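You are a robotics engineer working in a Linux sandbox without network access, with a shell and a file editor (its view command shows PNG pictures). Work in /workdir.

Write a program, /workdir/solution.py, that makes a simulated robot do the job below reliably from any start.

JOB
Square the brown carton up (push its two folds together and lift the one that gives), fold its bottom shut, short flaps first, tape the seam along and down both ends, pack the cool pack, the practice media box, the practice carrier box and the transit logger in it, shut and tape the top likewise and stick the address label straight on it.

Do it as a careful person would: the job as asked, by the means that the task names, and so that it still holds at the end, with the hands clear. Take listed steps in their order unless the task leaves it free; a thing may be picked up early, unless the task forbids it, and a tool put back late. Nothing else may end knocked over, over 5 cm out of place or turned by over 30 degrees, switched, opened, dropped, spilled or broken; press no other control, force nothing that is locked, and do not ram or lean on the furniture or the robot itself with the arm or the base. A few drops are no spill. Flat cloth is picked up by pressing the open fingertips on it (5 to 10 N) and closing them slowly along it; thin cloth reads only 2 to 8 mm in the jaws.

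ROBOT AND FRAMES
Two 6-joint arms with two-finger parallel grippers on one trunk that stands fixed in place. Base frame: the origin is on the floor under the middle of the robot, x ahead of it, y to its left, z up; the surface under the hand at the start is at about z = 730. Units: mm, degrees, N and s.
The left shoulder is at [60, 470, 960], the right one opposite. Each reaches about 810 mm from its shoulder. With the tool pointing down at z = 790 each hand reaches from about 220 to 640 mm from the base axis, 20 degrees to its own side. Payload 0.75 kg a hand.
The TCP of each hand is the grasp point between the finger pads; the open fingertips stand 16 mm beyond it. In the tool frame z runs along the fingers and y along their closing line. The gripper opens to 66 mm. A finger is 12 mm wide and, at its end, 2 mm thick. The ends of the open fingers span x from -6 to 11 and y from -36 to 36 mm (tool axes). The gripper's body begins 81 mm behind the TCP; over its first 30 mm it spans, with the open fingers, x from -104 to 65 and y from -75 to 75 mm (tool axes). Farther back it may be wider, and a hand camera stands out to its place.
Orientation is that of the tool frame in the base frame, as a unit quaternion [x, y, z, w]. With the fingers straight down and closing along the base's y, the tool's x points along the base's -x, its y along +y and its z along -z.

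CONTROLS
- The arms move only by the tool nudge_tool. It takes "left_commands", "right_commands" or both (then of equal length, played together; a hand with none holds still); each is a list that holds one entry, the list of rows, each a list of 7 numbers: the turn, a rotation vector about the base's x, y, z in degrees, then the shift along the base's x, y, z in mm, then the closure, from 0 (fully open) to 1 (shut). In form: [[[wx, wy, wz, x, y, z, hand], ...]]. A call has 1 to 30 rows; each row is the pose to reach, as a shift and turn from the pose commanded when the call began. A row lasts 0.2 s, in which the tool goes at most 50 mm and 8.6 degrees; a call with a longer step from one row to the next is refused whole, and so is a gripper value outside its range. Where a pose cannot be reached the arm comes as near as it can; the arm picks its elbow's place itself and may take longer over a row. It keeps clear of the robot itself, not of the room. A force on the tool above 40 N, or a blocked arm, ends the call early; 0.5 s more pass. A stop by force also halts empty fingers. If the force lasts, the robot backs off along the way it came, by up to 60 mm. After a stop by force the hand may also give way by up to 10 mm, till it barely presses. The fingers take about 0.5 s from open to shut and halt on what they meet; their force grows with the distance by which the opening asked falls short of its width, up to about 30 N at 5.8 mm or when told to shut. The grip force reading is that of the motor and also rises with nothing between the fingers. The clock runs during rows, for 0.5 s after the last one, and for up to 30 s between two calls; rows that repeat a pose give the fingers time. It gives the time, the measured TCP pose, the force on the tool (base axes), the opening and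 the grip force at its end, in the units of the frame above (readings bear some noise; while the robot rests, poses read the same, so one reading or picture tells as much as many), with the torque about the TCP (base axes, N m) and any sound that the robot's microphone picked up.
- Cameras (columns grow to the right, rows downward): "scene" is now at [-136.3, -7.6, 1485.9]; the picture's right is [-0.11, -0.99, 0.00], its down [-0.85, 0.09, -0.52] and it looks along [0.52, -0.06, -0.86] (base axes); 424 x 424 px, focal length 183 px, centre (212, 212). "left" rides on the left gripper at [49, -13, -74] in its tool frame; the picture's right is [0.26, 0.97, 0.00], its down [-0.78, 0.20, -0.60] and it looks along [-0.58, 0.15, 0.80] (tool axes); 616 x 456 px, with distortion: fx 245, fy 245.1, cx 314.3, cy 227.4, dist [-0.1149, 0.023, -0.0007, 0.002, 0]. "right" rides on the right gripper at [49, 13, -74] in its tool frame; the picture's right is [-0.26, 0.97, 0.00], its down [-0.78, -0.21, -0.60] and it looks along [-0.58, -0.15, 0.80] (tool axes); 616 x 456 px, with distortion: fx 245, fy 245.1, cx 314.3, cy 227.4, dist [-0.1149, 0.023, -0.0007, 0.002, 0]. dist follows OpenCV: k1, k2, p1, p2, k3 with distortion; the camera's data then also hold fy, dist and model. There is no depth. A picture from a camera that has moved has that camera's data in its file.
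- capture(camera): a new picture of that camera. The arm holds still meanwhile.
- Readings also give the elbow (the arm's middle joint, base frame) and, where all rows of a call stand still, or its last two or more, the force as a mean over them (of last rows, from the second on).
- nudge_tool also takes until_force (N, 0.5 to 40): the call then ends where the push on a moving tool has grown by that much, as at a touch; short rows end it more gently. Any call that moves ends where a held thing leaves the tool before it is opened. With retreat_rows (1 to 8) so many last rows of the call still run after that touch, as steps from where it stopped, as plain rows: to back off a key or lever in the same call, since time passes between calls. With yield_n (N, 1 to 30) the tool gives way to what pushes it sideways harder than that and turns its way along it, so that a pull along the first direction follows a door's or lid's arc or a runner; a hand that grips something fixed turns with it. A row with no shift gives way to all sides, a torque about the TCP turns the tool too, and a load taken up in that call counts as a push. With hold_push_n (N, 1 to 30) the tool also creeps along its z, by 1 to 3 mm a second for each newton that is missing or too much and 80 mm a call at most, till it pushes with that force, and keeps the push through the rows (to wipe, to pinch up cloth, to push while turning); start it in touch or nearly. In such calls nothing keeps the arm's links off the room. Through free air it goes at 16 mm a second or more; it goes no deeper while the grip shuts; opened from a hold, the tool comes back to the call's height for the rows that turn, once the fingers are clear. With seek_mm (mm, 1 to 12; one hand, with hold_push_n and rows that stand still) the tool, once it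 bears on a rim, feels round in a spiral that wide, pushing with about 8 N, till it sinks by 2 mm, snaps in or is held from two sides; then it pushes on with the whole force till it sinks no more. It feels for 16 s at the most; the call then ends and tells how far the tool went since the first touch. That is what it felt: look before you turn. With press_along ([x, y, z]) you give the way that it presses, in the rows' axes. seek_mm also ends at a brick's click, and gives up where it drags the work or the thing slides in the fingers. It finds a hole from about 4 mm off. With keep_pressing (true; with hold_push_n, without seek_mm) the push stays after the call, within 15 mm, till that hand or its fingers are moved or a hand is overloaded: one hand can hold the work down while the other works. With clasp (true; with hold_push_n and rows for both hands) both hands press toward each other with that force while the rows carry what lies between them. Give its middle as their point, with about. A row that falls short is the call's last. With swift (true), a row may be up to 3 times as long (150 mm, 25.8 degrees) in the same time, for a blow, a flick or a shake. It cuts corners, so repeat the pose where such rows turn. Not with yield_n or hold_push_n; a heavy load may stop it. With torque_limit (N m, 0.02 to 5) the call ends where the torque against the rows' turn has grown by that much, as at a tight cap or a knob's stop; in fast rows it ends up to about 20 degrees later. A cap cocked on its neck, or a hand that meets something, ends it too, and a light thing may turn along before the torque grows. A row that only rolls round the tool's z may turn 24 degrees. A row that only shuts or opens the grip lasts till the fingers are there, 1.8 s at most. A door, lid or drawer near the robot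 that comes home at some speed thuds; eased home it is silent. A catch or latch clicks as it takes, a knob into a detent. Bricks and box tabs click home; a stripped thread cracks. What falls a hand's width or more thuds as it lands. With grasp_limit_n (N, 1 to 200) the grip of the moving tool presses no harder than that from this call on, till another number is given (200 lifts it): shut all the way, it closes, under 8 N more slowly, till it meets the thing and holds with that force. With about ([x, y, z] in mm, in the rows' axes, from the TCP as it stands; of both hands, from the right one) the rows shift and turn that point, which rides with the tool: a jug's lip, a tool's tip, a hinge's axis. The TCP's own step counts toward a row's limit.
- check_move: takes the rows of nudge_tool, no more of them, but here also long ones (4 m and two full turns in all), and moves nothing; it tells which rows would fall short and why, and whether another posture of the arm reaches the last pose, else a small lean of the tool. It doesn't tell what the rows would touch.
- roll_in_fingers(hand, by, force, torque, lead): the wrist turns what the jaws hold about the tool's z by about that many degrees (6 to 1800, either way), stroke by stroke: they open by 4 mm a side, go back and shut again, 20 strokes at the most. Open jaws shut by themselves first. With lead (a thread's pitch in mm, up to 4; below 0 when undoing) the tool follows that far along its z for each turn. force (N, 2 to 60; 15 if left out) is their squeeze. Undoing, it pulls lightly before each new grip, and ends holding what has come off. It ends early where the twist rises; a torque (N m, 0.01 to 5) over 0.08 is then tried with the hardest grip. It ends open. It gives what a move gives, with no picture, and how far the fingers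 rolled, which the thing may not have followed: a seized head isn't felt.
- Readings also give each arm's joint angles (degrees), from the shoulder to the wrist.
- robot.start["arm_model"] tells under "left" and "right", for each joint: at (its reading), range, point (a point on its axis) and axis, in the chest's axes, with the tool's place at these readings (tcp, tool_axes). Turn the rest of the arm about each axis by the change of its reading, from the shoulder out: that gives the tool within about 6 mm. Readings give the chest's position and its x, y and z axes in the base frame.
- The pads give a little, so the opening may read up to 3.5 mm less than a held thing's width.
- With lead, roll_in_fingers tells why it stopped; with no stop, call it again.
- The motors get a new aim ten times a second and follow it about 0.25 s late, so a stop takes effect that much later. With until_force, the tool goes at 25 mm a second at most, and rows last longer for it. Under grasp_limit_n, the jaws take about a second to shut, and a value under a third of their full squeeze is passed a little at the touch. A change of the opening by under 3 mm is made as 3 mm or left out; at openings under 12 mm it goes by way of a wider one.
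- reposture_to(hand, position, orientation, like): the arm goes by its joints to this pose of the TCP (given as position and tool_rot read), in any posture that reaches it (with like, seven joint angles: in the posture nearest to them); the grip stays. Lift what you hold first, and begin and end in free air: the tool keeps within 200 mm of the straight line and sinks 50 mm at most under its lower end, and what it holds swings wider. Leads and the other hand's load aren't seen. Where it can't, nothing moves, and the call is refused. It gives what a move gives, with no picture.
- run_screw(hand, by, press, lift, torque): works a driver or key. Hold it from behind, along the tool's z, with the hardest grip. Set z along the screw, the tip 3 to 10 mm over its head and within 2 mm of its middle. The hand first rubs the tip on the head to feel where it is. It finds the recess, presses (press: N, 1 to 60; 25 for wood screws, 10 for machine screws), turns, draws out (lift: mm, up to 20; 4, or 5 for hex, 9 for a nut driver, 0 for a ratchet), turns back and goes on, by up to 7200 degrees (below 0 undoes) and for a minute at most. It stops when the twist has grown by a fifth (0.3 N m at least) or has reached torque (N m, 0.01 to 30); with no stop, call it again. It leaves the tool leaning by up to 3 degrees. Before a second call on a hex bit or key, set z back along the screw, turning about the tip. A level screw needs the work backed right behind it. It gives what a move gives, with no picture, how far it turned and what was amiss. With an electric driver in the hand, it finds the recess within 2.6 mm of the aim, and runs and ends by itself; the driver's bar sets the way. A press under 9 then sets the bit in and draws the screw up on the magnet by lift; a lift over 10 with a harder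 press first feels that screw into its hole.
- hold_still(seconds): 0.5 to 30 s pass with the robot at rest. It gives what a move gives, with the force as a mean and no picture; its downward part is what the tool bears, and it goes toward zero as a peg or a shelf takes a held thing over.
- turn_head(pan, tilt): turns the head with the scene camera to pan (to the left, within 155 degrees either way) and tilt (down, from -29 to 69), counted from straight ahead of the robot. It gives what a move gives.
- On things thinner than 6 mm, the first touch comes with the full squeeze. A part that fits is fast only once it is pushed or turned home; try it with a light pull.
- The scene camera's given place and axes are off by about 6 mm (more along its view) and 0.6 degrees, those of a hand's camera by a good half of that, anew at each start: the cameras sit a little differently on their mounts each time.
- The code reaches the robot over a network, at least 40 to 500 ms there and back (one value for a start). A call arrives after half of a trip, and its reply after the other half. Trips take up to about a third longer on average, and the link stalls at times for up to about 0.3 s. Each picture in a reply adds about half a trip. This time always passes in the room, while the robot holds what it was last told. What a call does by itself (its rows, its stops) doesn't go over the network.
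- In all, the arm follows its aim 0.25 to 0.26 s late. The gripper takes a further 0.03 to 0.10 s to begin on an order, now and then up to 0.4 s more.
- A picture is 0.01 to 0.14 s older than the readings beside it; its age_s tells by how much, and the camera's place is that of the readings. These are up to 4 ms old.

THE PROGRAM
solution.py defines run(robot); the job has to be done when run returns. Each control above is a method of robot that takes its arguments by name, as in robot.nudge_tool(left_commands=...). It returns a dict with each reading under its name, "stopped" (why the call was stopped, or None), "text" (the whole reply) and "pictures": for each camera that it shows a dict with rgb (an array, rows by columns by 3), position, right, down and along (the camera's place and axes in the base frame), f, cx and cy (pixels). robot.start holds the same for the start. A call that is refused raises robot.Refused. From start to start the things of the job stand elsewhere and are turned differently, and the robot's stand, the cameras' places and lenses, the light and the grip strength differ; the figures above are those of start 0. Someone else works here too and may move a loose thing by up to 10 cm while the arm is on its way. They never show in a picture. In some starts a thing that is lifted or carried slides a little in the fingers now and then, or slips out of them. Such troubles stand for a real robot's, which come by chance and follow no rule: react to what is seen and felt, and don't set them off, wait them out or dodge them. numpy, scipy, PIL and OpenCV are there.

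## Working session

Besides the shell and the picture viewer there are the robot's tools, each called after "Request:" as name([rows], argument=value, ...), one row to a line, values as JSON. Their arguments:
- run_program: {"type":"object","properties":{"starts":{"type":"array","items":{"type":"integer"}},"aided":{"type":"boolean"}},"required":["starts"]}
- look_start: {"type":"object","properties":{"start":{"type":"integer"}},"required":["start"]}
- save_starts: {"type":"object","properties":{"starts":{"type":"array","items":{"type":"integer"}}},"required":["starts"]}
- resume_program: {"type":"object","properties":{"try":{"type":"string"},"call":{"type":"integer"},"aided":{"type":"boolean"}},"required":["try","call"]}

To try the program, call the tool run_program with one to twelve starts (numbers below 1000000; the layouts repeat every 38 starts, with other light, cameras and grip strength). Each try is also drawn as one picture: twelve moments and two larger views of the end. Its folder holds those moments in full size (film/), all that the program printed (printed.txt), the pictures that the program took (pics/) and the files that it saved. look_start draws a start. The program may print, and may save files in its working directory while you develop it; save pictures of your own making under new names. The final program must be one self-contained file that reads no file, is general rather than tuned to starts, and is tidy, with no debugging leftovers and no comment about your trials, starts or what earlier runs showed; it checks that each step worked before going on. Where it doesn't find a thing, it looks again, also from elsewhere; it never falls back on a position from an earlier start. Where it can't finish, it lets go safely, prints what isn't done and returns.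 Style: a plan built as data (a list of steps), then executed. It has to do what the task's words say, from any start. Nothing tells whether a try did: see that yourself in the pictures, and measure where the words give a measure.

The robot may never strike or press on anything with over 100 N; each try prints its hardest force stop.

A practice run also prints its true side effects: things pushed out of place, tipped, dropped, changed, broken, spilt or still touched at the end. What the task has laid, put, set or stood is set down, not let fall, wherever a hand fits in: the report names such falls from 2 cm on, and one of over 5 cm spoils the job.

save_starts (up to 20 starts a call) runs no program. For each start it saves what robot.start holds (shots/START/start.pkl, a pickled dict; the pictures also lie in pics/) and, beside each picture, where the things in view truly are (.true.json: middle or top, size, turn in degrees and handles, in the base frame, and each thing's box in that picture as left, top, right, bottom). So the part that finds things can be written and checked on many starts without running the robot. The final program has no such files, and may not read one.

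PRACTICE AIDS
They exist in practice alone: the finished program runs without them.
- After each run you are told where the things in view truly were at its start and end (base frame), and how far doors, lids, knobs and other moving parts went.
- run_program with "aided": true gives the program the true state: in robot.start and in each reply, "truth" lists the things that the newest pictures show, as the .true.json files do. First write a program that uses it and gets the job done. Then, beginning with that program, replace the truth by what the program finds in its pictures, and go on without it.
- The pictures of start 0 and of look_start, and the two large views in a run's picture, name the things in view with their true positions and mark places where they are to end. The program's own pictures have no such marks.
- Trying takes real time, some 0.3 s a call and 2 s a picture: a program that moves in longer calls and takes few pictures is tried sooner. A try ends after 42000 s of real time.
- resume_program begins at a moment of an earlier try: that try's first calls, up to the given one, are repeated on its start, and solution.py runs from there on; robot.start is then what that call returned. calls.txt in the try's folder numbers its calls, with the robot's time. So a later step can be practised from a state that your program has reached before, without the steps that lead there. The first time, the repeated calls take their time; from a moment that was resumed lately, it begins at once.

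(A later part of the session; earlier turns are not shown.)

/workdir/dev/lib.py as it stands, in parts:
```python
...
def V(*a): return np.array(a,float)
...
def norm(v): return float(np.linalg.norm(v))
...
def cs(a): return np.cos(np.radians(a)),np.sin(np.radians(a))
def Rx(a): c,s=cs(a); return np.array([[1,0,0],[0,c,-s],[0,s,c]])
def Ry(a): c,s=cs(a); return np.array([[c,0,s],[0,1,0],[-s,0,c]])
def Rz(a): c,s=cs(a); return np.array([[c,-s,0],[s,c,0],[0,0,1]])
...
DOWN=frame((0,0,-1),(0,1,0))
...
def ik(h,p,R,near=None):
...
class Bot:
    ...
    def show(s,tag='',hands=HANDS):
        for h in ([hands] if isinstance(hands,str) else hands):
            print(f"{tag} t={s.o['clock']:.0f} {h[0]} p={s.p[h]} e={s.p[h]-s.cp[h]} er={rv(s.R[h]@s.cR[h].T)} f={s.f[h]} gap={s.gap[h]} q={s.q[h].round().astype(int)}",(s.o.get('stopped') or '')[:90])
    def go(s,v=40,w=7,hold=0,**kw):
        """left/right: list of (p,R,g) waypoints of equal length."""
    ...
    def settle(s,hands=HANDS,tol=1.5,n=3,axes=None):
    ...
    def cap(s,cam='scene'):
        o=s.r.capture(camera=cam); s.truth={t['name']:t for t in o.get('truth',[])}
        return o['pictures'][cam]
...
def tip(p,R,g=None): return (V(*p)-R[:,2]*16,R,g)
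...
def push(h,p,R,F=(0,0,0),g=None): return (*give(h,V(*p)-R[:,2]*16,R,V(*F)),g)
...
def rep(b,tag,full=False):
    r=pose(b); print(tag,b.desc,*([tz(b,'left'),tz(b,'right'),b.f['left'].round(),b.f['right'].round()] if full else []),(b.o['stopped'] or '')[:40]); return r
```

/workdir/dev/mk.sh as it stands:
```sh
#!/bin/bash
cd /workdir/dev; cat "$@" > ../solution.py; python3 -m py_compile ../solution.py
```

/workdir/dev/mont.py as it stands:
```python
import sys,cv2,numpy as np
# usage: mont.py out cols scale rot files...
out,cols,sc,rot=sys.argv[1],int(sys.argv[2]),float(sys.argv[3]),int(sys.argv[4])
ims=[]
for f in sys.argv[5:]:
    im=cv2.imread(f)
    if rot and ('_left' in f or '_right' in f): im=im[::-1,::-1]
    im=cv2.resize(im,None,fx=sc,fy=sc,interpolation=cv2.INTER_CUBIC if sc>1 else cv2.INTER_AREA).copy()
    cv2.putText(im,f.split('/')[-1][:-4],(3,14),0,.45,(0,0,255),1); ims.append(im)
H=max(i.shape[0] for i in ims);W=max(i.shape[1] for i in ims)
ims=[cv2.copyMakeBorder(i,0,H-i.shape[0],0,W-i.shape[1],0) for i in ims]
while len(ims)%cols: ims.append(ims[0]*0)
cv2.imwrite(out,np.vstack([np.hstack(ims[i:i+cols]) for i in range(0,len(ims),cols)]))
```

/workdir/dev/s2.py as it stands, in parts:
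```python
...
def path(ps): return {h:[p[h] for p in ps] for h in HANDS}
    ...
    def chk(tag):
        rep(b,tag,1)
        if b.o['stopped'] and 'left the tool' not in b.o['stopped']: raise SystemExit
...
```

```bash
cd /workdir && cat dev/s1.py dev/s2.py dev/s3.py dev/r.py
```

```text
def buckle(b,tl=18,F=19,first=True):
    c,Q=where(b); W=lambda y,z,x=0:c+Q@V(x,y,z); L=lambda h:Q.T@(tz(b,h)-c)
    RL0=Q@Rx(-5)@Rz(90)@DOWN; RL=Q@Rx(-tl)@Rz(90)@DOWN; RR=lambda t=0:Q@Rx(t)@Rz(-90)@DOWN
    if first:
        b.go(left=[(V(350,250,950),DOWN),tip(W(124,850),RL0),tip(W(124,750),RL0)],right=[(V(350,-300,950),DOWN),tip(W(-279,850),RR()),tip(W(-279,760),RR())]); b.settle()
        b.go(left=[tip(W(124,740),RL0),tip(W(160,740),RL0)],v=10)
    for k in range(4):
        b.go(left=tip(W(124,740),RL),right=tip(W(-279,740),RR())); b.settle()
        b.go(left=push('left',W(124,728),RL,Q@V(0,0,-10)),right=push('right',W(-279,728),RR(),Q@V(0,0,-7)),v=4); yl=L('left')[1]; z=L('right')[2]
        b.go(left=push('left',W(yl,728),RL,Q@V(0,-5,-12)),right=push('right',W(yl-387,728),RR(),Q@V(0,9,-7)),v=5)
        yr=L('right')[1]; print(z,L('left'),L('right'))
        b.go(left=push('left',W(yl,730),RL,Q@V(0,-F*.6,-13)),right=push('right',W(yr,729),RR(),Q@V(0,F,-6)),v=5); yr=L('right')[1]; print(L('right'))
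        for lift in (25,45,70):
            b.go(right=push('right',W(yr+lift**2/500,730+lift),RR(),Q@V(0,F,2)),v=3 if lift<50 else 4); th=ang(b,f"{lift} {L('left')} {L('right')}")
        if th>10: return th,W,Q,yl,yr,RL,RR
        b.go(right=[tip(W(yr,735),RR()),tip(W(yr-15,740),RR())],v=8); b.go(left=tip(W(yl+5,740),RL)); c,Q=where(b)
    raise SystemExit
def square(b):
    th,W,Q,yl,yr,RL,RR=buckle(b)
    RL=Q@Rx(-28)@Rz(90)@DOWN
    def C(th): c_,s=cs(th); return W(yr+150*(1-c_),730+150*s-th*.1)
    b.go(left=push('left',W(yl,730),RL,Q@V(0,-1,-6)),right=push('right',C(38),RR(),Q@V(0,2,0)),v=8)
    b.go(right=[tip(C(a),RR()) for a in (45,55,65,75,84)],v=12); b.settle('right'); ang(b,84,1)
    P=C(84)-Q@X*34; Rv=lambda psi,t=20:Q@Rz(psi-90)@Rx(t)@DOWN
    fin=lambda p,R,F=(0,0,0):push('right',p+R[:,1]*34,R,Q@V(*F))
    b.go(right=[fin(P,Rv(0,22))]+[fin(P+Q@Y*12*(1-cs(a)[0]),Rv(a,22)) for a in (22,45,67,90)],w=5); b.settle('right'); ang(b,'yaw',1)
    P=P+Q@Y*12
    b.go(right=fin(P-Z*10,Rv(90),(0,0,-6)),v=3); ang(b,'press',1); b.cap('right')
    b.go(left=[tip(tz(b,'left')+Q@V(0,12,8),RL),tip(tz(b,'left')+Q@V(0,70,70),RL),tip(tz(b,'left')+Q@V(0,180,200),RL)],v=20); th=ang(b,'free',1)
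    P=tz(b,'right')-b.R['right'][:,1]*34
    A=lambda a:P+Q@V(0,150*(cs(th)[0]-cs(a)[0]),150*(cs(a)[1]-cs(th)[1]))
    top=135
    b.go(right=[fin(A(a),Rv(90),(0,1,-6*np.clip((top-a)/30,0,1))) for a in np.linspace(th,top,8)],v=8); ang(b,top,1)
    b.go(right=[fin(A(top-10)+Z*8,Rv(90)),fin(A(95)+Z*25-Q@Y*15,Rv(90)),fin(A(90)+Z*40-Q@Y*80,Rv(90))],v=12); th=ang(b,'rel',1)
    if abs(th-90)>15: raise SystemExit
def clasp(O,Qb,half,F,hs,d=(0,0,0)):
    out={}
    for (h,sg),(roll,t,side) in zip((('left',1),('right',-1)),hs):
        R=Qb@Ry(roll)@Rx(-sg*(90-t))@Rz(-sg*side*90)@DOWN
        edge=max((R[:,0]*x for x in (-5,5)),key=lambda e:-sg*e@Qb[:,1])*min(1,abs(t)/10)
        out[h]=push(h,O+Qb@(V(0,sg*half,0)+V(*d))-edge,R,Qb@V(0,-sg*F,0),0)
    return out
def path(ps): return {h:[p[h] for p in ps] for h in HANDS}
HOME=V(400,-40,730)
def stand(b):
    O,Q,th=rep(b,'start'); t=16; F=8
    c=lambda O,Q,half=113.5,F=F,k=0:clasp(O,Q,half,F,((-45,t,-1),(45,t*(1-2*k),1)),(0,0,20))
    b.go(**path([c(O+Z*100,Q,180,0),c(O,Q,145,0)])); b.settle()
    b.go(**c(O,Q),v=6); rep(b,'clasp',1)
    A=HOME+Z*175
    b.go(**c(O+Z*30,Q),v=10); rep(b,'lift',1)
    b.go(**path([c(A,Ry(a),k=a/90) for a in range(0,46,15)]),v=15,w=5); rep(b,'45',1)
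    b.go(**path([c(A,Ry(a),k=a/90) for a in range(45,91,15)]),v=15,w=5); O,Q,th=rep(b,'turned',1)
    if O[2]<870: raise SystemExit
    b.go(**c(HOME+Z*135,Ry(90),k=1),v=10); rep(b,'low',1)
    b.go(**c(HOME+Z*123,Ry(90),k=1),v=4); rep(b,'down',1)
    b.go(**path([c(HOME+Z*123,Ry(90),150,0,1),c(HOME+Z*250,Ry(90),220,0,1)]),v=15); O,Q,th=rep(b,'free',1)
    if abs(th-90)>15 or abs(O[2]-855)>8: raise SystemExit
def shorts(b,H):
    O,Q,th=rep(b,'start'); O=V(*O[:2],H)
    def at(a,out=0,up=0):
        K=(0,30,60,90,120); r=np.interp(a,K,(55,55,52,42,36))+up; t=np.interp(a,K,(78,55,30,22,18))
        c,s=cs(a); n=out+3+5*abs(cs(90-a-t)[1])
        return {h:tip(O+Q@V(0,sg*(110-r*s+n*c),r*c+n*s),Q@Rx(-sg*t)@Rz(sg*90)@DOWN,0) for h,sg in (('left',1),('right',-1))}
    b.go(**path([at(0,70,20),at(0,20)])); b.settle()
    b.go(**path([at(x) for x in np.linspace(0,90,10)]),v=8,w=4); b.settle(n=1); rep(b,90,1)
    b.go(**at(108),v=4); rep(b,105,1)
    b.go(**path([at(90),at(60),at(45,20),at(40,50,80)]),v=15); rep(b,'end')
def longs(b,H):
    O,Q,th=rep(b,'start'); O=V(*O[:2],H)
    def at(h,x,y,z,tau=0,g=0,F=0,lean=25):
        sg=1 if h=='left' else -1; R=Q@Ry(-tau)@Rx(-sg*lean)@Rz(sg*90)@DOWN
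        return push(h,O+Q@(V(x,sg*y,z+2)+Ry(-tau)@X*34),R,(0,0,-F),g)
    L=lambda *a,**k:at('left',*a,**k); Rr=lambda *a,**k:at('right',*a,**k)
    def chk(tag):
        rep(b,tag,1)
        if b.o['stopped'] and 'left the tool' not in b.o['stopped']: raise SystemExit
    b.go(left=[L(-111,100,110),L(-111,80,60)],right=[Rr(43,100,110),Rr(43,80,60)]); b.settle()
    b.go(left=L(-111,70,-3),right=Rr(43,72,-1),v=8); b.settle(n=2); chk('down')
    b.go(left=L(-111,70,-3,g=1),hold=3); chk('pinch')
    b.go(right=[Rr(43,72,-1,t) for t in (12,24,35)],w=5); b.settle('right',n=1); chk('tilt')
    b.go(right=Rr(10,72,-1,35),v=5); chk(10)
    b.go(right=Rr(-8,72,-1,35),v=5); chk(-8)
    b.go(right=[Rr(-27,72,3,18),Rr(-33,72,7)],v=5,w=4); b.settle('right',n=1); chk('flat')
    b.go(right=[Rr(-25,72,60),Rr(42,72,60)],v=15); chk('rest')
    b.go(right=[Rr(42,72,12),Rr(40,72,7,F=8)],v=8); chk('hold')
    b.go(left=L(-111,70,-3),hold=2); b.go(left=[L(-105,70,58)]+[L(-75+r*cs(a)[1]-5*cs(a)[0],70,4+r*cs(a)[0]+4*cs(a)[1]) for a,r in ((0,55),(30,54),(50,50),(70,45),(90,41))]+[L(-34,70,7,F=8)],v=8); chk('near')
    b.go(right=[Rr(40,72,60),Rr(40,200,150)],v=20); chk('end'); b.cap('right')
GRIP=V(46,0,0); ROLLER=V(230,-33,0); HOLD=Ry(-4)@DOWN
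def gunG(s,tau,al):
    c,n=cs(al); x=s*c+tau*n; y=s*n-tau*c; return np.column_stack([x,y,np.cross(x,y)])
def gunpose(P,G,F=(0,0,0)):
    p,R=P+G@(GRIP-ROLLER),G@HOLD; q=ik('right',p,R); J=jac('right',q); F=V(*F)
    return (*fk('right',q+np.degrees(J.T@np.r_[F,np.cross(P-p,F)/1000]/KP)),1)
def roller(b): G=b.R['right']@HOLD.T; return b.p['right']+G@(ROLLER-GRIP)
def gunrep(b,tag,cam=None):
    b.cap(cam or 'scene'); t=b.truth.get('blue tape gun',{}); G=b.R['right']@HOLD.T
    print(tag,'roller',roller(b),'slip',t and G.T@(V(*t['centre'])-b.p['right'])+GRIP-V(93,17.5,0),'f',b.f['right'].round(),'m',b.o['right_moment'],'gap',b.gap['right'],(b.o['stopped'] or '')[:60],[(n,t) for n,t in b.truth.items() if 'tape' in n and 'gun' not in n])
def pickgun(b):
    b.cap(); t=b.truth.get('blue tape gun',dict(yaw=10,handles=[(355,-424,759)])); G=Rz(t['yaw']); o=V(*t['handles'][0]); p=o+G@GRIP; R=G@HOLD
    b.go(right=[(p+Z*150,R,.2),(p-R[:,2]*45,R,.2)]); b.settle('right')
    b.go(right=(p,R,.2),v=12); b.settle('right'); b.go(right=(p,R,1),hold=3); gunrep(b,'grip')
    b.go(right=(p+Z*80,R,1),v=5); gunrep(b,'lift'); b.go(right=(p+Z*150,Rx(70)@R,1),v=6,w=3); gunrep(b,'roll')
    return p,R
def run(robot):
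    b=Bot(robot); longs(b,903)
```

Request:
resume_program(try="039_start3", call=67, aided=true)

```text
start 3: the program ran to its end; ended at 160 s after 30 calls; force stops 0; side effects: course carton is still touched; course carton left bottom is still touched; picture: runs/040_start3/film.png
truly, at the start (base frame, mm): brown carton middle [420.0, -15.0, 732.0], turned -90.0 degrees; cool pack middle [367.0, 174.0, 742.0], turned 162.0 degrees; brown carton inside top [375.0, -15.0, 808.0], turned -90.0 degrees; practice media box middle [363.0, 392.0, 749.0], turned -106.0 degrees; practice carrier box middle [549.0, 256.0, 743.0], turned -108.0 degrees; transit logger middle [432.0, 276.0, 739.0], turned 107.0 degrees; address label middle [375.0, -535.0, 806.0], turned -90.0 degrees; brown carton back bottom flap middle [331.0, -165.0, 741.0], turned to 0.0 degrees (shut 90.0, open 0.0); brown carton back wall middle [420.0, -165.0, 741.0], turned to 178.0 degrees (shut 90.0, open 0.0); brown carton front bottom flap middle [331.0, -15.0, 732.0], turned to 0.0 degrees (shut 90.0, open 0.0); brown carton left bottom flap middle [335.0, 20.0, 738.0], turned to 0.0 degrees (shut 90.0, open 0.0); brown carton left wall middle [420.0, 20.0, 738.0], turned to 2.0 degrees (shut 90.0, open 0.0); brown carton back top flap middle [509.0, -165.0, 741.0], turned to 0.0 degrees (shut 90.0, open 0.0); brown carton front top flap middle [509.0, -15.0, 732.0], turned to 0.0 degrees (shut 90.0, open 0.0); brown carton left top flap middle [505.0, 20.0, 738.0], turned to 0.0 degrees (shut 90.0, open 0.0); blue tape gun middle [444.0, -391.0, 759.0], turned 10.0 degrees
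truly, at the end (base frame, mm): brown carton middle [398.0, -20.0, 847.0], turned -104.0 degrees; cool pack middle [367.0, 191.0, 742.0], turned 166.0 degrees; brown carton inside top [450.0, -33.0, 918.0], turned -104.0 degrees; practice media box middle [363.0, 392.0, 749.0], turned -106.0 degrees; practice carrier box middle [549.0, 256.0, 743.0], turned -108.0 degrees; transit logger middle [432.0, 276.0, 739.0], turned 107.0 degrees; address label middle [375.0, -535.0, 806.0], turned -90.0 degrees; brown carton front bottom flap middle [364.0, -11.0, 928.0], turned to -1.5 degrees (shut 90.0, open 0.0); brown carton left bottom flap middle [470.0, 41.0, 920.0], turned to 91.7 degrees (shut 90.0, open 0.0); brown carton left wall middle [496.0, 74.0, 877.0], turned to 92.4 degrees (shut 90.0, open 0.0); brown carton right bottom flap middle [424.0, -102.0, 933.0], turned to 67.3 degrees (shut 90.0, open 0.0); brown carton front top flap middle [433.0, -29.0, 765.0], turned to 0.5 degrees (shut 90.0, open 0.0); brown carton back bottom flap middle [503.0, -40.0, 989.0], turned to 0.5 degrees (shut 90.0, open 0.0); brown carton right wall middle [440.0, -143.0, 877.0], turned to 92.4 degrees (shut 90.0, open 0.0); brown carton left top flap middle [528.0, 65.0, 799.0], turned to 0.0 degrees (shut 90.0, open 0.0); brown carton back wall middle [537.0, -49.0, 907.0], turned to 87.6 degrees (shut 90.0, open 0.0)
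truly, parts that move: brown carton back bottom flap turns from 90 (shut) to 0 (open) degrees: 0 at the start, 0 to 10 on the way, 0.5 at the end; brown carton back wall turns from 90 (shut) to 0 (open) degrees: 178 at the start, 87.5 to 178 on the way, 87.6 at the end; brown carton front bottom flap turns from 90 (shut) to 0 (open) degrees: 0 at the start, -11.8 to 0.8 on the way, -1.5 at the end; brown carton left bottom flap turns from 90 (shut) to 0 (open) degrees: 0 at the start, 0 to 99.1 on the way, 91.7 at the end; brown carton left wall turns from 90 (shut) to 0 (open) degrees: 2 at the start, 2 to 92.5 on the way, 92.4 at the end; brown carton back top flap turns from 90 (shut) to 0 (open) degrees: 0 at the start, -0.9 to 16.5 on the way, 16.5 at the end; brown carton front top flap turns from 90 (shut) to 0 (open) degrees: 0 at the start, -0.1 to 8.3 on the way, 0.5 at the end; brown carton left top flap turns from 90 (shut) to 0 (open) degrees: 0 at the start, 0 to 0 on the way, 0 at the end
start O=[388.8 -34.2 856.3] yaw=7.2 u=[  0.1   0.  -57.3] roll=0 th=89.0 lb=51 rb=49 
down O=[386.5 -34.  856.3] yaw=6.8 u=[ -0.    0.1 -57.3] roll=0 th=87.8 lb=95 rb=94 ft=2 [303.   25.1 900.4] [471.8 -94.9 902.2] [ 3. -6.  6.] [-6. -3.  3.] 
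pinch O=[385.5 -33.2 856.2] yaw=7.0 u=[  0.1   0.1 -57.3] roll=0 th=88.5 lb=92 rb=95 [303.2  26.4 899.4] [471.1 -94.2 901.7] [ 2. -3.  2.] [-5. -1.  2.] 
tilt O=[384.8 -33.3 856.2] yaw=6.8 u=[ -0.1   0.  -57.3] roll=0 th=88.5 bb=2 lb=92 rb=95 [302.6  26.4 899.2] [466.8 -96.6 921.8] [ 0. -1.  5.] [6. 7. 0.] 
10 O=[373.8 -41.5 857.1] yaw=3.9 u=[  0.7   0.  -57.3] roll=-0 th=88.6 bb=6 lb=92 rb=92 ft=5 [294.3  22.9 898.9] [ 445.4 -110.6  925.9] [-2. -1.  6.] [10.  4.  2.] 
-8 O=[368.8 -44.  858. ] yaw=2.0 u=[  1.5   0.  -57.3] roll=-0 th=89.4 bb=10 lb=91 rb=92 ft=5 [290.9  21.9 898.8] [ 430.8 -114.4  927.1] [-3. -0.  4.] [10.  4.  2.] 
flat O=[363.6 -43.  856. ] yaw=0.2 u=[  0.1   0.  -57.3] roll=0 th=92.2 bb=5 lb=86 rb=74 ft=8 [289.1  21.3 898.7] [ 410.8 -113.4  917.5] [-4.  1.  4.] [ 5. -4.  7.] 
rest O=[382.  -30.3 858.5] yaw=6.5 u=[  0.8  -0.7 -57.3] roll=-1 th=92.4 lb=86 rb=69 [299.9  25.5 899.5] [461.1 -92.  955.3] [ 0. -1.  5.] [-8. -5. -2.] 
hold O=[380.6 -30.5 856.2] yaw=6.0 u=[  0.1  -0.1 -57.3] roll=-0 th=92.4 lb=86 rb=99 [300.   25.8 899.1] [460.5 -92.1 897.3] [-0. -1.  3.] [ 5.  5. 15.] 
near O=[452.  -35.9 854.9] yaw=-15.5 u=[ -1.1   0.3 -57.3] roll=0 th=92.5 bb=5 fb=-11 lb=87 rb=105 bt=16 [370.8  38.6 903. ] [ 484.3 -120.2  894.2] [-5.  6. 19.] [ 5. -4.  8.] 
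end O=[467.6 -34.5 876.9] yaw=-14.5 u=[ 21.9  -5.6 -52.7] roll=0 th=92.4 lb=91 rb=67 [370.5  41.  889.6] [ 481.2 -217.6 1033.1] [-0. -1.  3.] [ 2.  1. -3.]
```

View /workdir/runs/040_start3/film.png

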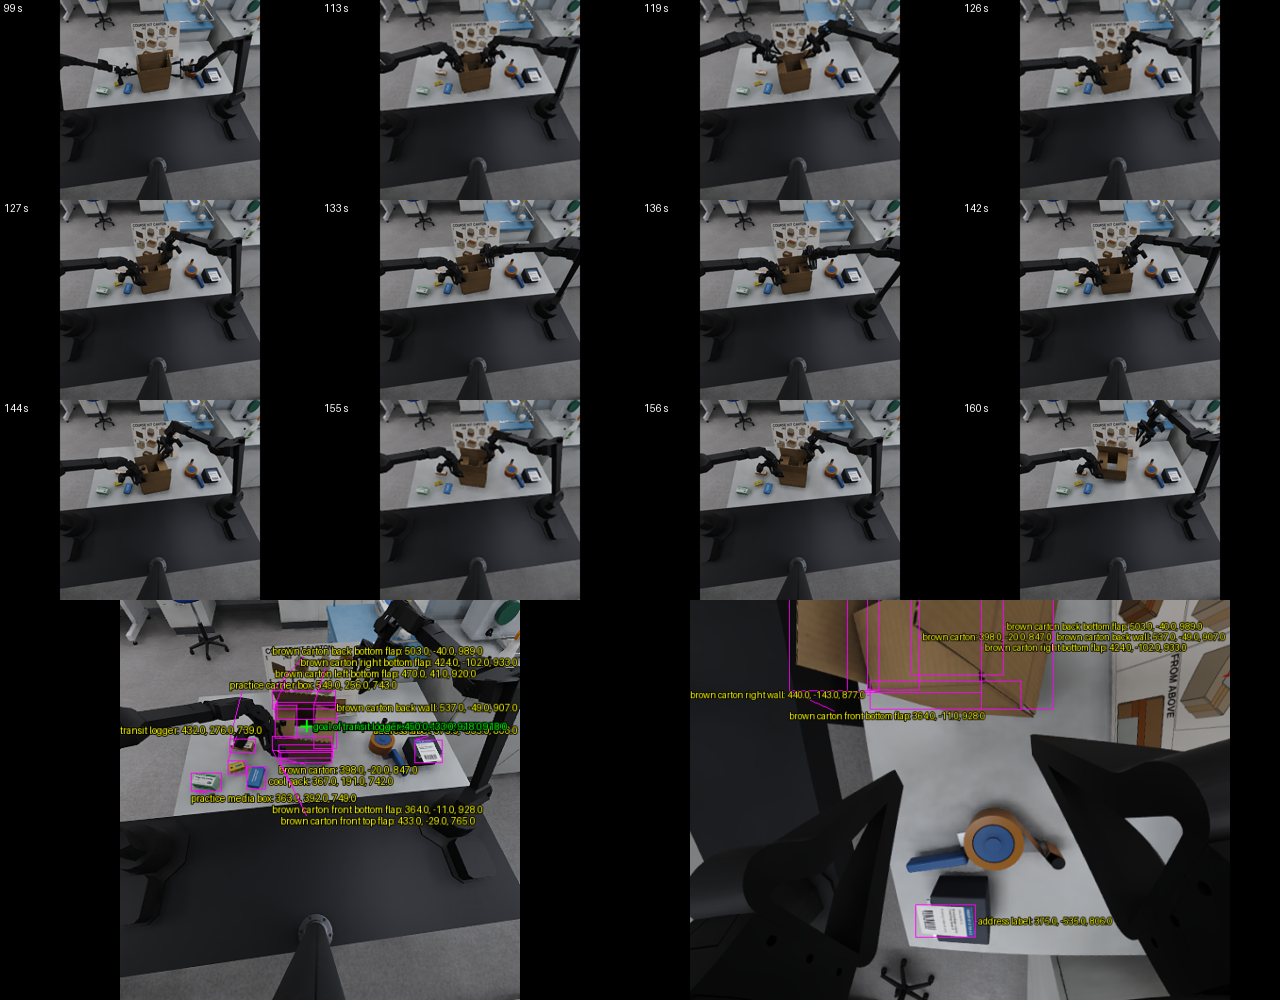

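```bash
cd /workdir
cat > dev/col.py <<'E'
import numpy as np
exec(open('/workdir/dev/lib.py').read())
def boxpts(lo,hi,d=4):
    ax=[np.linspace(a,b,max(2,int((b-a)/d)+1)) for a,b in zip(lo,hi)]
    P=np.stack(np.meshgrid(*ax,indexing='ij'),-1).reshape(-1,3)
    return P[(np.isclose(P,lo)|np.isclose(P,hi)).any(1)]
def hand(g=0,h='left'):
    half=33*(1-g); out={}
    for n,sg in (('f+',1),('f-',-1)):
        P=[]
        for z in np.arange(16,-81,-3.):
            x0=np.interp(-z,[-16,55,81],[-6,-28,-28]); x1=np.interp(-z,[-16,55,81],[11 if z>10 else 11,28,28]); t=np.interp(-z,[-16,60,81],[2.5,26,26])
            P+=[(x,sg*(half+y),z) for x in np.linspace(x0,x1,9) for y in (0,t)]
        out[n]=np.array(P)
    out['rail']=boxpts((-32,-75,-110),(32,75,-81)); out['d405']=boxpts((-104,-22,-130),(-32,22,-85))
    s=-13 if h=='left' else 13
    out['cam']=boxpts((32,s-18,-100),(65,s+18,-70)); out['wrist']=boxpts((-35,-35,-230),(35,35,-110),8)
    return out
def sdf(P,c,R,half):
    q=abs((P-c)@R)-half; return np.linalg.norm(np.maximum(q,0),axis=1)+np.minimum(q.max(1),0)
def carton(a=(0,0,0,0),H=173):
    """origin: centre at short-hinge level. a=(near,far,left,right) flap angles."""
    out={'body':(V(0,0,-H/2),np.eye(3),V(78.5,113.5,H/2))}
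    out={}
    for n,sx in (('nearW',-1),('farW',1)): out[n]=(V(sx*76.75,0,-H/2+3.75),np.eye(3),V(1.75,110,H/2))
    for n,sy in (('leftW',1),('rightW',-1)): out[n]=(V(0,sy*111.75,-H/2),np.eye(3),V(75,1.75,H/2))
    for n,sx,t in (('near',-1,a[0]),('far',1,a[1])):
        R=Ry(-sx*t); out[n]=(V(sx*75,0,3.75)+R@V(sx*1.75,0,37),R,V(1.75,108.5,37))
    for n,sy,t in (('left',1,a[2]),('right',-1,a[3])):
        R=Rx(sy*t); out[n]=(V(0,sy*110,0)+R@V(0,sy*1.75,37),R,V(72,1.75,37))
    return out
def clear(h,p,R,g,obs,lim=12):
    r=[]
    for n,P in hand(g,h).items():
        W=p+P@R.T
        for m,o in obs.items():
            d=sdf(W,*o).min()
            if d<lim: r.append(f'{n}/{m}={d:.0f}')
    return ' '.join(r)
def handgap(a,b):
    from scipy.spatial import cKDTree
    A=np.vstack([a[0]+P@a[1].T for P in hand(a[2],'left').values()]); B=np.vstack([b[0]+P@b[1].T for P in hand(b[2],'right').values()])
    return cKDTree(A).query(B)[0].min()
E
cat > tmp/c1.py <<'E'
exec(open('/workdir/dev/col.py').read())
def at(h,x,y,z,tau=0,g=0,lean=25):
    sg=1 if h=='left' else -1; R=Ry(-tau)@Rx(-sg*lean)@Rz(sg*90)@DOWN
    return tip(V(x,sg*y,z+2)+Ry(-tau)@X*34,R,g)
for lean,y,tau in ((25,72,35),(38,82,25),(35,80,20),(40,80,30)):
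  print(lean,y,tau)
  for x,a in ((43,0),(10,20),(-8,45),(-25,70)):
    p=at('right',x,y,-1,tau,lean=lean); print('  ',x,clear('right',*p,carton((0,a,92,92))),ik('right',p[0]+V(389,-34,903),p[1]))
p=at('left',-111,70,-3); print(clear('left',*p,carton((0,0,92,92))))
E
python3 tmp/c1.py
```

```text
25 72 35
   43 f+/far=-2 f-/right=-2 rail/near=12 [ 43.5  15.3 104.7  -9.4  18.2 133.3]
   10 f+/far=-2 f-/near=8 f-/right=-2 rail/near=-2 [ 47.   11.5 110.3 -18.1  17.1 144.3]
   -8 f+/far=1 f-/near=-2 f-/right=-2 rail/near=-2 [ 49.1   9.6 113.1 -23.4  17.  151. ]
   -25 f-/near=-2 f-/right=-2 rail/near=-1 [ 51.2   7.8 115.6 -28.5  17.1 157.5]
38 82 25
   43 f+/far=2 f-/rightW=7 f-/right=-2 [ 33.8  16.6 105.1  49.3  25.5  75.8]
   10 f+/far=-2 f-/rightW=7 f-/right=-2 rail/near=11 [ 36.6  12.4 111.7  51.3  22.3  75.3]
   -8 f+/far=-2 f-/rightW=7 f-/near=10 f-/right=-2 rail/near=8 [ 38.3  10.1 115.   52.2  20.5  75.4]
   -25 f+/far=4 f-/rightW=7 f-/near=-1 f-/right=-2 rail/near=9 [ 40.1   8.  118.   52.8  18.8  75.9]
35 80 20
   43 f+/far=7 f-/rightW=11 f-/right=-2 [ 34.1  18.4 100.3  37.9  31.2  90.1]
   10 f+/far=1 f-/rightW=11 f-/right=-2 [ 36.8  14.1 107.   38.5  27.9  90.9]
   -8 f+/far=-2 f-/rightW=11 f-/right=-2 rail/near=2 [ 38.5  11.8 110.4  38.6  26.1  91.8]
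   -25 f+/far=0 f-/rightW=11 f-/near=-2 f-/right=-2 rail/near=7 [ 40.1   9.7 113.5  38.4  24.5  93. ]
40 80 30
   43 f+/far=-1 f-/rightW=6 f-/right=-2 [ 34.3  15.6 108.7  62.2  20.9  60.4]
   10 f+/far=-2 f-/rightW=6 f-/right=-2 rail/near=10 [ 37.3  11.4 115.1  66.6  17.8  57.6]
   -8 f+/far=-0 f-/rightW=6 f-/near=6 f-/right=-2 rail/near=9 [ 39.1   9.2 118.3  69.   16.   56.2]
   -25 f+/far=9 f-/rightW=6 f-/near=-1 f-/right=-2 rail/near=10 [ 40.9   7.2 121.2  71.3  14.4  54.9]
f-/left=-2 rail/near=9
```

```bash
cd /workdir && python3 - <<'E'
s=open('dev/s2.py').read()
i=s.index("    b.go(left=[L(-111,100,110)")
s=s[:i]+'''    S=lambda x,z,t=0,**k:Rr(x,82,z,t,lean=38,**k)
    b.go(left=[L(-111,100,110),L(-111,80,60)],right=[S(43,110),S(43,60)]); b.settle()
    b.go(left=L(-111,72,-3),right=S(43,-1),v=8); b.settle(n=2); chk('down')
    b.go(left=L(-111,72,-3,g=1),hold=3); chk('pinch')
    b.go(right=S(43,-1,25),w=5); b.settle('right',n=1); chk('tilt')
    b.go(right=S(10,-1,25),v=5); chk(10)
    b.go(right=S(-12,-1,25),v=5); chk(-12)
    b.go(right=[S(-24,2,12),S(-30,6)],v=5,w=4); b.settle('right',n=1); chk('flat')
    b.go(right=[Rr(-25,72,65),Rr(42,72,65)],v=15); chk('rest')
    b.go(right=[Rr(42,72,12),Rr(40,72,7,F=8)],v=8); chk('hold')
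    b.go(left=L(-111,72,-3),hold=2); b.go(left=[L(-105,70,58)]+[L(-75+r*cs(a)[1]-5*cs(a)[0],70,4+r*cs(a)[0]+4*cs(a)[1]) for a,r in ((0,55),(30,54),(50,50),(70,45),(90,41))]+[L(-34,70,7,F=8)],v=8); chk('near')
    b.go(right=[Rr(40,72,60),Rr(40,200,150)],v=20); chk('end'); b.cap('right')
'''
open('dev/s2.py','w').write(s)
E
dev/mk.sh lib.py s1.py s2.py s3.py r.py
```

```text
(no output)
```

Request:
resume_program(try="039_start3", call=67, aided=true)

```text
start 3: the program ran to its end; ended at 160 s after 31 calls; force stops 0; side effects: course carton is still touched; course carton left bottom is still touched; picture: runs/041_start3/film.png
truly, at the start (base frame, mm): brown carton middle [420.0, -15.0, 732.0], turned -90.0 degrees; cool pack middle [367.0, 174.0, 742.0], turned 162.0 degrees; brown carton inside top [375.0, -15.0, 808.0], turned -90.0 degrees; practice media box middle [363.0, 392.0, 749.0], turned -106.0 degrees; practice carrier box middle [549.0, 256.0, 743.0], turned -108.0 degrees; transit logger middle [432.0, 276.0, 739.0], turned 107.0 degrees; address label middle [375.0, -535.0, 806.0], turned -90.0 degrees; brown carton back bottom flap middle [331.0, -165.0, 741.0], turned to 0.0 degrees (shut 90.0, open 0.0); brown carton back wall middle [420.0, -165.0, 741.0], turned to 178.0 degrees (shut 90.0, open 0.0); brown carton front bottom flap middle [331.0, -15.0, 732.0], turned to 0.0 degrees (shut 90.0, open 0.0); brown carton left bottom flap middle [335.0, 20.0, 738.0], turned to 0.0 degrees (shut 90.0, open 0.0); brown carton left wall middle [420.0, 20.0, 738.0], turned to 2.0 degrees (shut 90.0, open 0.0); brown carton back top flap middle [509.0, -165.0, 741.0], turned to 0.0 degrees (shut 90.0, open 0.0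); brown carton front top flap middle [509.0, -15.0, 732.0], turned to 0.0 degrees (shut 90.0, open 0.0); brown carton left top flap middle [505.0, 20.0, 738.0], turned to 0.0 degrees (shut 90.0, open 0.0); blue tape gun middle [444.0, -391.0, 759.0], turned 10.0 degrees
truly, at the end (base frame, mm): brown carton middle [409.0, -23.0, 844.0], turned -99.0 degrees; cool pack middle [367.0, 191.0, 742.0], turned 166.0 degrees; brown carton inside top [458.0, -30.0, 917.0], turned -99.0 degrees; practice media box middle [363.0, 392.0, 749.0], turned -106.0 degrees; practice carrier box middle [549.0, 256.0, 743.0], turned -108.0 degrees; transit logger middle [432.0, 276.0, 739.0], turned 107.0 degrees; address label middle [375.0, -535.0, 806.0], turned -90.0 degrees; brown carton front bottom flap middle [370.0, -17.0, 924.0], turned to -1.4 degrees (shut 90.0, open 0.0); brown carton left bottom flap middle [470.0, 46.0, 921.0], turned to 87.8 degrees (shut 90.0, open 0.0); brown carton left wall middle [495.0, 81.0, 877.0], turned to 92.4 degrees (shut 90.0, open 0.0); brown carton right bottom flap middle [438.0, -102.0, 932.0], turned to 66.1 degrees (shut 90.0, open 0.0); brown carton front top flap middle [448.0, -29.0, 764.0], turned to 1.9 degrees (shut 90.0, open 0.0); brown carton back bottom flap middle [509.0, -31.0, 990.0], turned to -0.6 degrees (shut 90.0, open 0.0); brown carton right wall middle [461.0, -141.0, 877.0], turned to 92.4 degrees (shut 90.0, open 0.0); brown carton back wall middle [547.0, -37.0, 910.0], turned to 87.6 degrees (shut 90.0, open 0.0); brown carton back top flap middle [581.0, -42.0, 829.0], turned to 5.3 degrees (shut 90.0, open 0.0)
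truly, parts that move: brown carton back bottom flap turns from 90 (shut) to 0 (open) degrees: 0 at the start, -0.6 to 10.9 on the way, -0.6 at the end; brown carton back wall turns from 90 (shut) to 0 (open) degrees: 178 at the start, 87.6 to 178 on the way, 87.6 at the end; brown carton front bottom flap turns from 90 (shut) to 0 (open) degrees: 0 at the start, -12.8 to 0.8 on the way, -1.4 at the end; brown carton left bottom flap turns from 90 (shut) to 0 (open) degrees: 0 at the start, 0 to 94.1 on the way, 87.8 at the end; brown carton left wall turns from 90 (shut) to 0 (open) degrees: 2 at the start, 2 to 92.4 on the way, 92.4 at the end; brown carton back top flap turns from 90 (shut) to 0 (open) degrees: 0 at the start, -1.3 to 18 on the way, 5.3 at the end; brown carton front top flap turns from 90 (shut) to 0 (open) degrees: 0 at the start, 0 to 8.8 on the way, 1.9 at the end; brown carton left top flap turns from 90 (shut) to 0 (open) degrees: 0 at the start, 0 to 0 on the way, 0 at the end
start O=[388.8 -34.2 856.3] yaw=7.2 u=[  0.1   0.  -57.3] roll=0 th=89.0 lb=51 rb=49 
down O=[386.5 -35.  856.2] yaw=6.5 u=[ -0.1  -0.1 -57.3] roll=-0 th=87.9 lb=94 rb=93 ft=2 [301.2  25.8 901.5] [ 474.1 -103.9  904.1] [ 1. -4.  5.] [1. 3. 5.] 
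pinch O=[385.3 -33.  856.3] yaw=6.3 u=[ -0.   -0.  -57.3] roll=0 th=88.7 lb=89 rb=94 [303.6  29.3 900.9] [ 472.8 -103.1  903.5] [ 3. -4.  8.] [1. 4. 6.] 
tilt O=[385.3 -33.  856.2] yaw=6.3 u=[ -0.1   0.  -57.3] roll=0 th=88.7 lb=89 rb=102 [303.5  29.3 900.9] [ 468.6 -105.1  912.8] [ 3. -2.  8.] [4. 4. 1.] 
10 O=[380.5 -36.5 856.6] yaw=5.4 u=[  0.1   0.  -57.3] roll=-0 th=88.8 bb=6 lb=89 rb=98 [299.8  27.4 900.4] [ 446.7 -117.4  916.9] [ 0. -1.  8.] [8. 5. 2.] 
-12 O=[375.3 -41.  858.1] yaw=3.4 u=[  1.5   0.1 -57.3] roll=-0 th=88.8 bb=10 lb=89 rb=98 [295.6  25.1 900.5] [ 430.  -124.   918.8] [-2. -1.  7.] [10.  4.  2.] 
flat O=[367.8 -42.  856. ] yaw=1.7 u=[  0.2   0.  -57.3] roll=-0 th=90.9 bb=5 lb=86 rb=70 [291.5  23.9 899.8] [ 416.9 -124.4  915.7] [-4.  0.  7.] [ 5. -2.  9.] 
rest O=[384.  -30.2 859.2] yaw=6.7 u=[  1.2  -0.5 -57.3] roll=-1 th=92.3 lb=84 rb=63 ft=1 [301.   27.1 900.9] [460.5 -93.2 958.3] [ 0. -2.  7.] [-8. -5. -2.] 
hold O=[382.  -30.  856.2] yaw=6.1 u=[  0.1  -0.1 -57.3] roll=-0 th=92.3 lb=84 rb=99 [301.3  27.5 900.4] [459.2 -92.4 897.6] [-1. -1.  5.] [-2. -1. 10.] 
near O=[453.9 -36.3 855.7] yaw=-15.4 u=[ -1.1   1.  -57.3] roll=1 th=92.2 bb=6 fb=-12 lb=84 rb=106 bt=17 [372.2  40.3 906.6] [ 486.2 -121.9  893.7] [-7. 10. 20.] [12. -1. 12.] 
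end O=[477.4 -30.4 877. ] yaw=-9.0 u=[ 24.3  -3.8 -51.7] roll=0 th=92.4 lb=87 rb=66 ft=1 [371.   42.2 888.6] [ 478.3 -216.7 1031.4] [ 1. -1.  3.] [ 2.  0. -3.]
```

```bash
cd /workdir && tail -32 runs/041_start3/calls.txt | cut -c1-110
```

```text
67 118.7 s nudge_tool
68 118.9 s capture
69 120.8 s nudge_tool
70 121.7 s nudge_tool
71 122.6 s nudge_tool
72 123.5 s nudge_tool
73 125.8 s nudge_tool
74 126.8 s nudge_tool
75 127.7 s nudge_tool
76 127.9 s capture
77 129.9 s nudge_tool
78 130.1 s capture
79 132.1 s nudge_tool
80 133.2 s nudge_tool
81 133.4 s capture
82 135.7 s nudge_tool
83 135.9 s capture
84 137.7 s nudge_tool
85 137.9 s capture
86 140.3 s nudge_tool
87 141.2 s nudge_tool
88 141.4 s capture
89 144.2 s nudge_tool
90 144.4 s capture
91 147.4 s nudge_tool
92 147.6 s capture
93 149.4 s nudge_tool
94 155.6 s nudge_tool
95 155.8 s capture
96 159.1 s nudge_tool
97 159.4 s capture
98 159.7 s capture
```

```bash
cd /workdir && cat > dev/r.py <<'E'
def run(robot):
    b=Bot(robot); b.cap('right'); print([(n,t) for n,t in b.truth.items() if 'bottom' in n]); b.cap('left'); print([(n,t) for n,t in b.truth.items() if 'bottom' in n]); b.show()
E
dev/mk.sh lib.py s1.py s2.py s3.py r.py
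```

```text
(no output)
```

Request:
resume_program(try="041_start3", call=84, aided=true)

```text
start 3: the program ran to its end; ended at 138 s after 2 calls; force stops 0; side effects: course carton is still touched; course carton back bottom is still touched; course carton right bottom is still touched; course carton front bottom is still touched; course carton left bottom is still touched; picture: runs/042_start3/film.png
truly, at the start (base frame, mm): brown carton middle [420.0, -15.0, 732.0], turned -90.0 degrees; cool pack middle [367.0, 174.0, 742.0], turned 162.0 degrees; brown carton inside top [375.0, -15.0, 808.0], turned -90.0 degrees; practice media box middle [363.0, 392.0, 749.0], turned -106.0 degrees; practice carrier box middle [549.0, 256.0, 743.0], turned -108.0 degrees; transit logger middle [432.0, 276.0, 739.0], turned 107.0 degrees; address label middle [375.0, -535.0, 806.0], turned -90.0 degrees; brown carton back bottom flap middle [331.0, -165.0, 741.0], turned to 0.0 degrees (shut 90.0, open 0.0); brown carton back wall middle [420.0, -165.0, 741.0], turned to 178.0 degrees (shut 90.0, open 0.0); brown carton front bottom flap middle [331.0, -15.0, 732.0], turned to 0.0 degrees (shut 90.0, open 0.0); brown carton left bottom flap middle [335.0, 20.0, 738.0], turned to 0.0 degrees (shut 90.0, open 0.0); brown carton left wall middle [420.0, 20.0, 738.0], turned to 2.0 degrees (shut 90.0, open 0.0); brown carton back top flap middle [509.0, -165.0, 741.0], turned to 0.0 degrees (shut 90.0, open 0.0); brown carton front top flap middle [509.0, -15.0, 732.0], turned to 0.0 degrees (shut 90.0, open 0.0); brown carton left top flap middle [505.0, 20.0, 738.0], turned to 0.0 degrees (shut 90.0, open 0.0); blue tape gun middle [444.0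, -391.0, 759.0], turned 10.0 degrees
truly, at the end (base frame, mm): brown carton middle [298.0, -44.0, 856.0], turned -87.0 degrees; cool pack middle [367.0, 191.0, 742.0], turned 166.0 degrees; brown carton inside top [374.0, -40.0, 903.0], turned -87.0 degrees; practice media box middle [363.0, 392.0, 749.0], turned -106.0 degrees; practice carrier box middle [549.0, 256.0, 743.0], turned -108.0 degrees; transit logger middle [432.0, 276.0, 739.0], turned 107.0 degrees; address label middle [375.0, -535.0, 806.0], turned -90.0 degrees; brown carton right bottom flap middle [379.0, -115.0, 899.0], turned to 98.7 degrees (shut 90.0, open 0.0); brown carton left bottom flap middle [369.0, 32.0, 905.0], turned to 89.8 degrees (shut 90.0, open 0.0); brown carton front bottom flap middle [297.0, -44.0, 945.0], turned to 0.7 degrees (shut 90.0, open 0.0); brown carton right wall middle [382.0, -153.0, 858.0], turned to 88.9 degrees (shut 90.0, open 0.0); brown carton back bottom flap middle [443.0, -38.0, 948.0], turned to 10.9 degrees (shut 90.0, open 0.0); brown carton left wall middle [369.0, 71.0, 858.0], turned to 88.9 degrees (shut 90.0, open 0.0); brown carton back wall middle [452.0, -38.0, 860.0], turned to 91.1 degrees (shut 90.0, open 0.0); brown carton right top flap middle [384.0, -153.0, 773.0], turned to 0.0 degrees (shut 90.0, open 0.0); brown carton left top flap middle [370.0, 71.0, 773.0], turned to 0.0 degrees (shut 90.0, open 0.0)
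truly, parts that move: brown carton back bottom flap turns from 90 (shut) to 0 (open) degrees: 0 at the start, 0 to 10.9 on the way, 10.9 at the end; brown carton back wall turns from 90 (shut) to 0 (open) degrees: 178 at the start, 91 to 178 on the way, 91.1 at the end; brown carton front bottom flap turns from 90 (shut) to 0 (open) degrees: 0 at the start, 0 to 0.7 on the way, 0.7 at the end; brown carton left bottom flap turns from 90 (shut) to 0 (open) degrees: 0 at the start, 0 to 94.1 on the way, 89.8 at the end; brown carton left wall turns from 90 (shut) to 0 (open) degrees: 2 at the start, 2 to 89 on the way, 88.9 at the end; brown carton back top flap turns from 90 (shut) to 0 (open) degrees: 0 at the start, -0.3 to 0 on the way, -0.3 at the end; brown carton front top flap turns from 90 (shut) to 0 (open) degrees: 0 at the start, 0 to 2.7 on the way, 0.9 at the end; brown carton left top flap turns from 90 (shut) to 0 (open) degrees: 0 at the start, 0 to 0 on the way, 0 at the end
[('brown carton right bottom flap', {'name': 'brown carton right bottom flap', 'centre': [379.0, -115.0, 899.0], 'handles': [[354.0, -87.0, 894.0]], 'moves': 'turns', 'axis': [-1.0, -0.04, -0.02], 'pivot': [381.0, -153.0, 905.0], 'now': 98.7, 'shut_open': [90.0, 0.0]}), ('brown carton left bottom flap', {'name': 'brown carton left bottom flap', 'centre': [369.0, 32.0, 905.0], 'handles': [[394.0, 4.0, 906.0]], 'moves': 'turns', 'axis': [1.0, 0.04, 0.02], 'pivot': [367.0, 71.0, 905.0], 'now': 89.8, 'shut_open': [90.0, 0.0]}), ('brown carton front bottom flap', {'name': 'brown carton front bottom flap', 'centre': [297.0, -44.0, 945.0], 'handles': [[294.0, -9.0, 975.0]], 'moves': 'turns', 'axis': [-0.06, 1.0, 0.0], 'pivot': [297.0, -44.0, 907.0], 'now': 0.7, 'shut_open': [90.0, 0.0]}),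 ('brown carton back bottom flap', {'name': 'brown carton back bottom flap', 'centre': [443.0, -38.0, 948.0], 'handles': [[438.0, -74.0, 977.0]], 'moves': 'turns', 'axis': [0.06, -1.0, 0.0], 'pivot': [451.0, -38.0, 911.0], 'now': 10.9, 'shut_open': [90.0, 0.0]})]
[('brown carton right bottom flap', {'name': 'brown carton right bottom flap', 'centre': [379.0, -115.0, 899.0], 'handles': [[354.0, -87.0, 894.0]], 'moves': 'turns', 'axis': [-1.0, -0.04, -0.02], 'pivot': [381.0, -153.0, 905.0], 'now': 98.7, 'shut_open': [90.0, 0.0]}), ('brown carton left bottom flap', {'name': 'brown carton left bottom flap', 'centre': [369.0, 32.0, 905.0], 'handles': [[394.0, 4.0, 906.0]], 'moves': 'turns', 'axis': [1.0, 0.04, 0.02], 'pivot': [367.0, 71.0, 905.0], 'now': 89.8, 'shut_open': [90.0, 0.0]}), ('brown carton front bottom flap', {'name': 'brown carton front bottom flap', 'centre': [297.0, -44.0, 945.0], 'handles': [[294.0, -9.0, 975.0]], 'moves': 'turns', 'axis': [-0.06, 1.0, 0.0], 'pivot': [297.0, -44.0, 907.0], 'now': 0.7, 'shut_open': [90.0, 0.0]}), ('brown carton back bottom flap', {'name': 'brown carton back bottom flap', 'centre': [443.0, -38.0, 948.0], 'handles': [[438.0, -74.0, 977.0]], 'moves': 'turns', 'axis': [0.06, -1.0, 0.0], 'pivot': [451.0, -38.0, 911.0], 'now': 10.9, 'shut_open': [90.0, 0.0]})]
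 t=138 l p=[295.   31.9 915. ] e=[0. 0. 0.] er=[0. 0. 0.] f=[-1.9 -0.4  8.2] gap=2.9 q=[ 57  18  98  15  45 143] 
 t=138 r p=[ 425.7 -134.4  930.2] e=[0. 0. 0.] er=[0. 0. 0.] f=[10.2  4.   1.8] gap=66.0 q=[ 35  13 111  53  27  66]
```

```bash
cd /workdir && ls runs/042*/pics/*.png | tail -3; python3 dev/mont.py tmp/m.png 2 1.2 1 $(ls runs/042*/pics/*.png | tail -2)
```

```text
runs/042_start3/pics/109_right.png
runs/042_start3/pics/110_left.png
```

View /workdir/tmp/m.png

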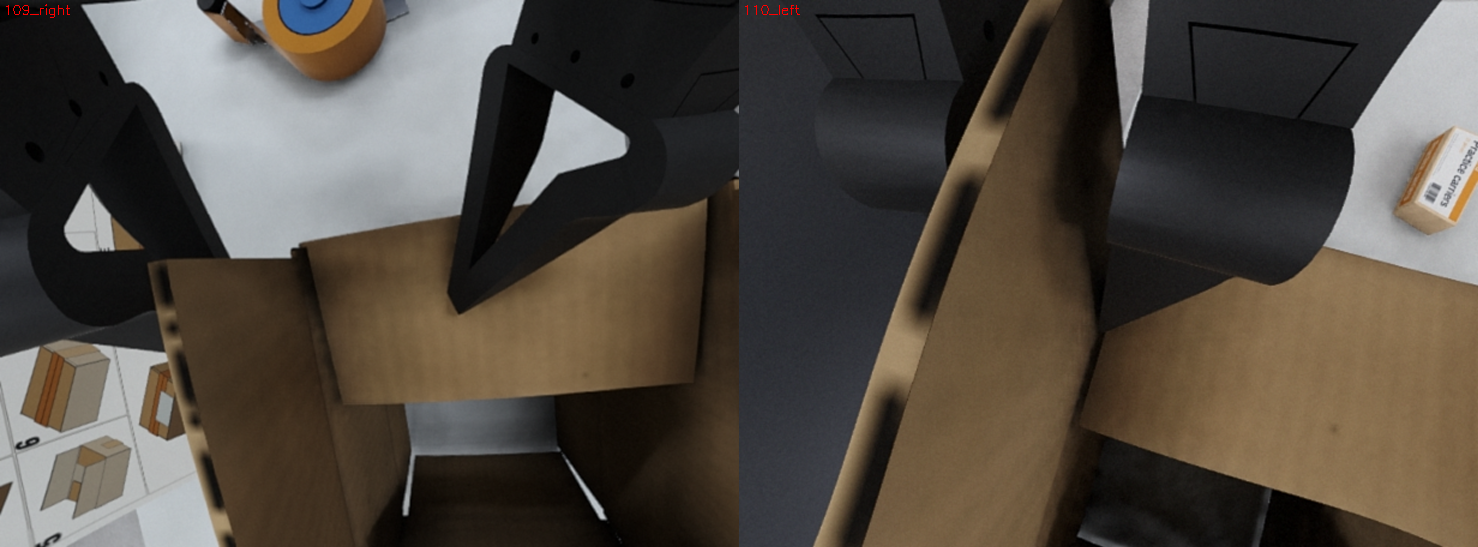

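```bash
cd /workdir
cat > dev/r.py <<'E'
def run(robot):
    b=Bot(robot); O,Q,th=rep(b,'start'); O=V(*O[:2],907)
    def at(a,out=0,up=0,F=0):
        r=np.interp(a,(0,45,90),(60,56,42))+up; c,s=cs(a); n=out+3; W={}
        for h,sg in (('left',1),('right',-1)):
            R=Q@Ry(-sg*20)@Rx(-sg*42)@Rz(sg*90)@DOWN; e=Q@Ry(-sg*20)@X*-sg*34
            W[h]=push(h,O+Q@V(-sg*(77-r*s+n*c),0,r*c+n*s)+e,R,Q@V(sg*c,0,-s)*F,0)
        return W
    b.go(**path([at(0,25,70),at(0,15)])); b.settle(); rep(b,'pre',1)
    for a in (0,10,20,30,45,60,75,90):
        b.go(**at(a,F=min(a/3,6)),v=5); rep(b,a,1)
        if b.o['stopped']: return
    b.go(**path([at(70),at(45),at(35,15,10),at(30,30,70)]),v=10); rep(b,'rel',1)
E
dev/mk.sh lib.py s1.py s2.py s3.py r.py
```

```text
(no output)
```

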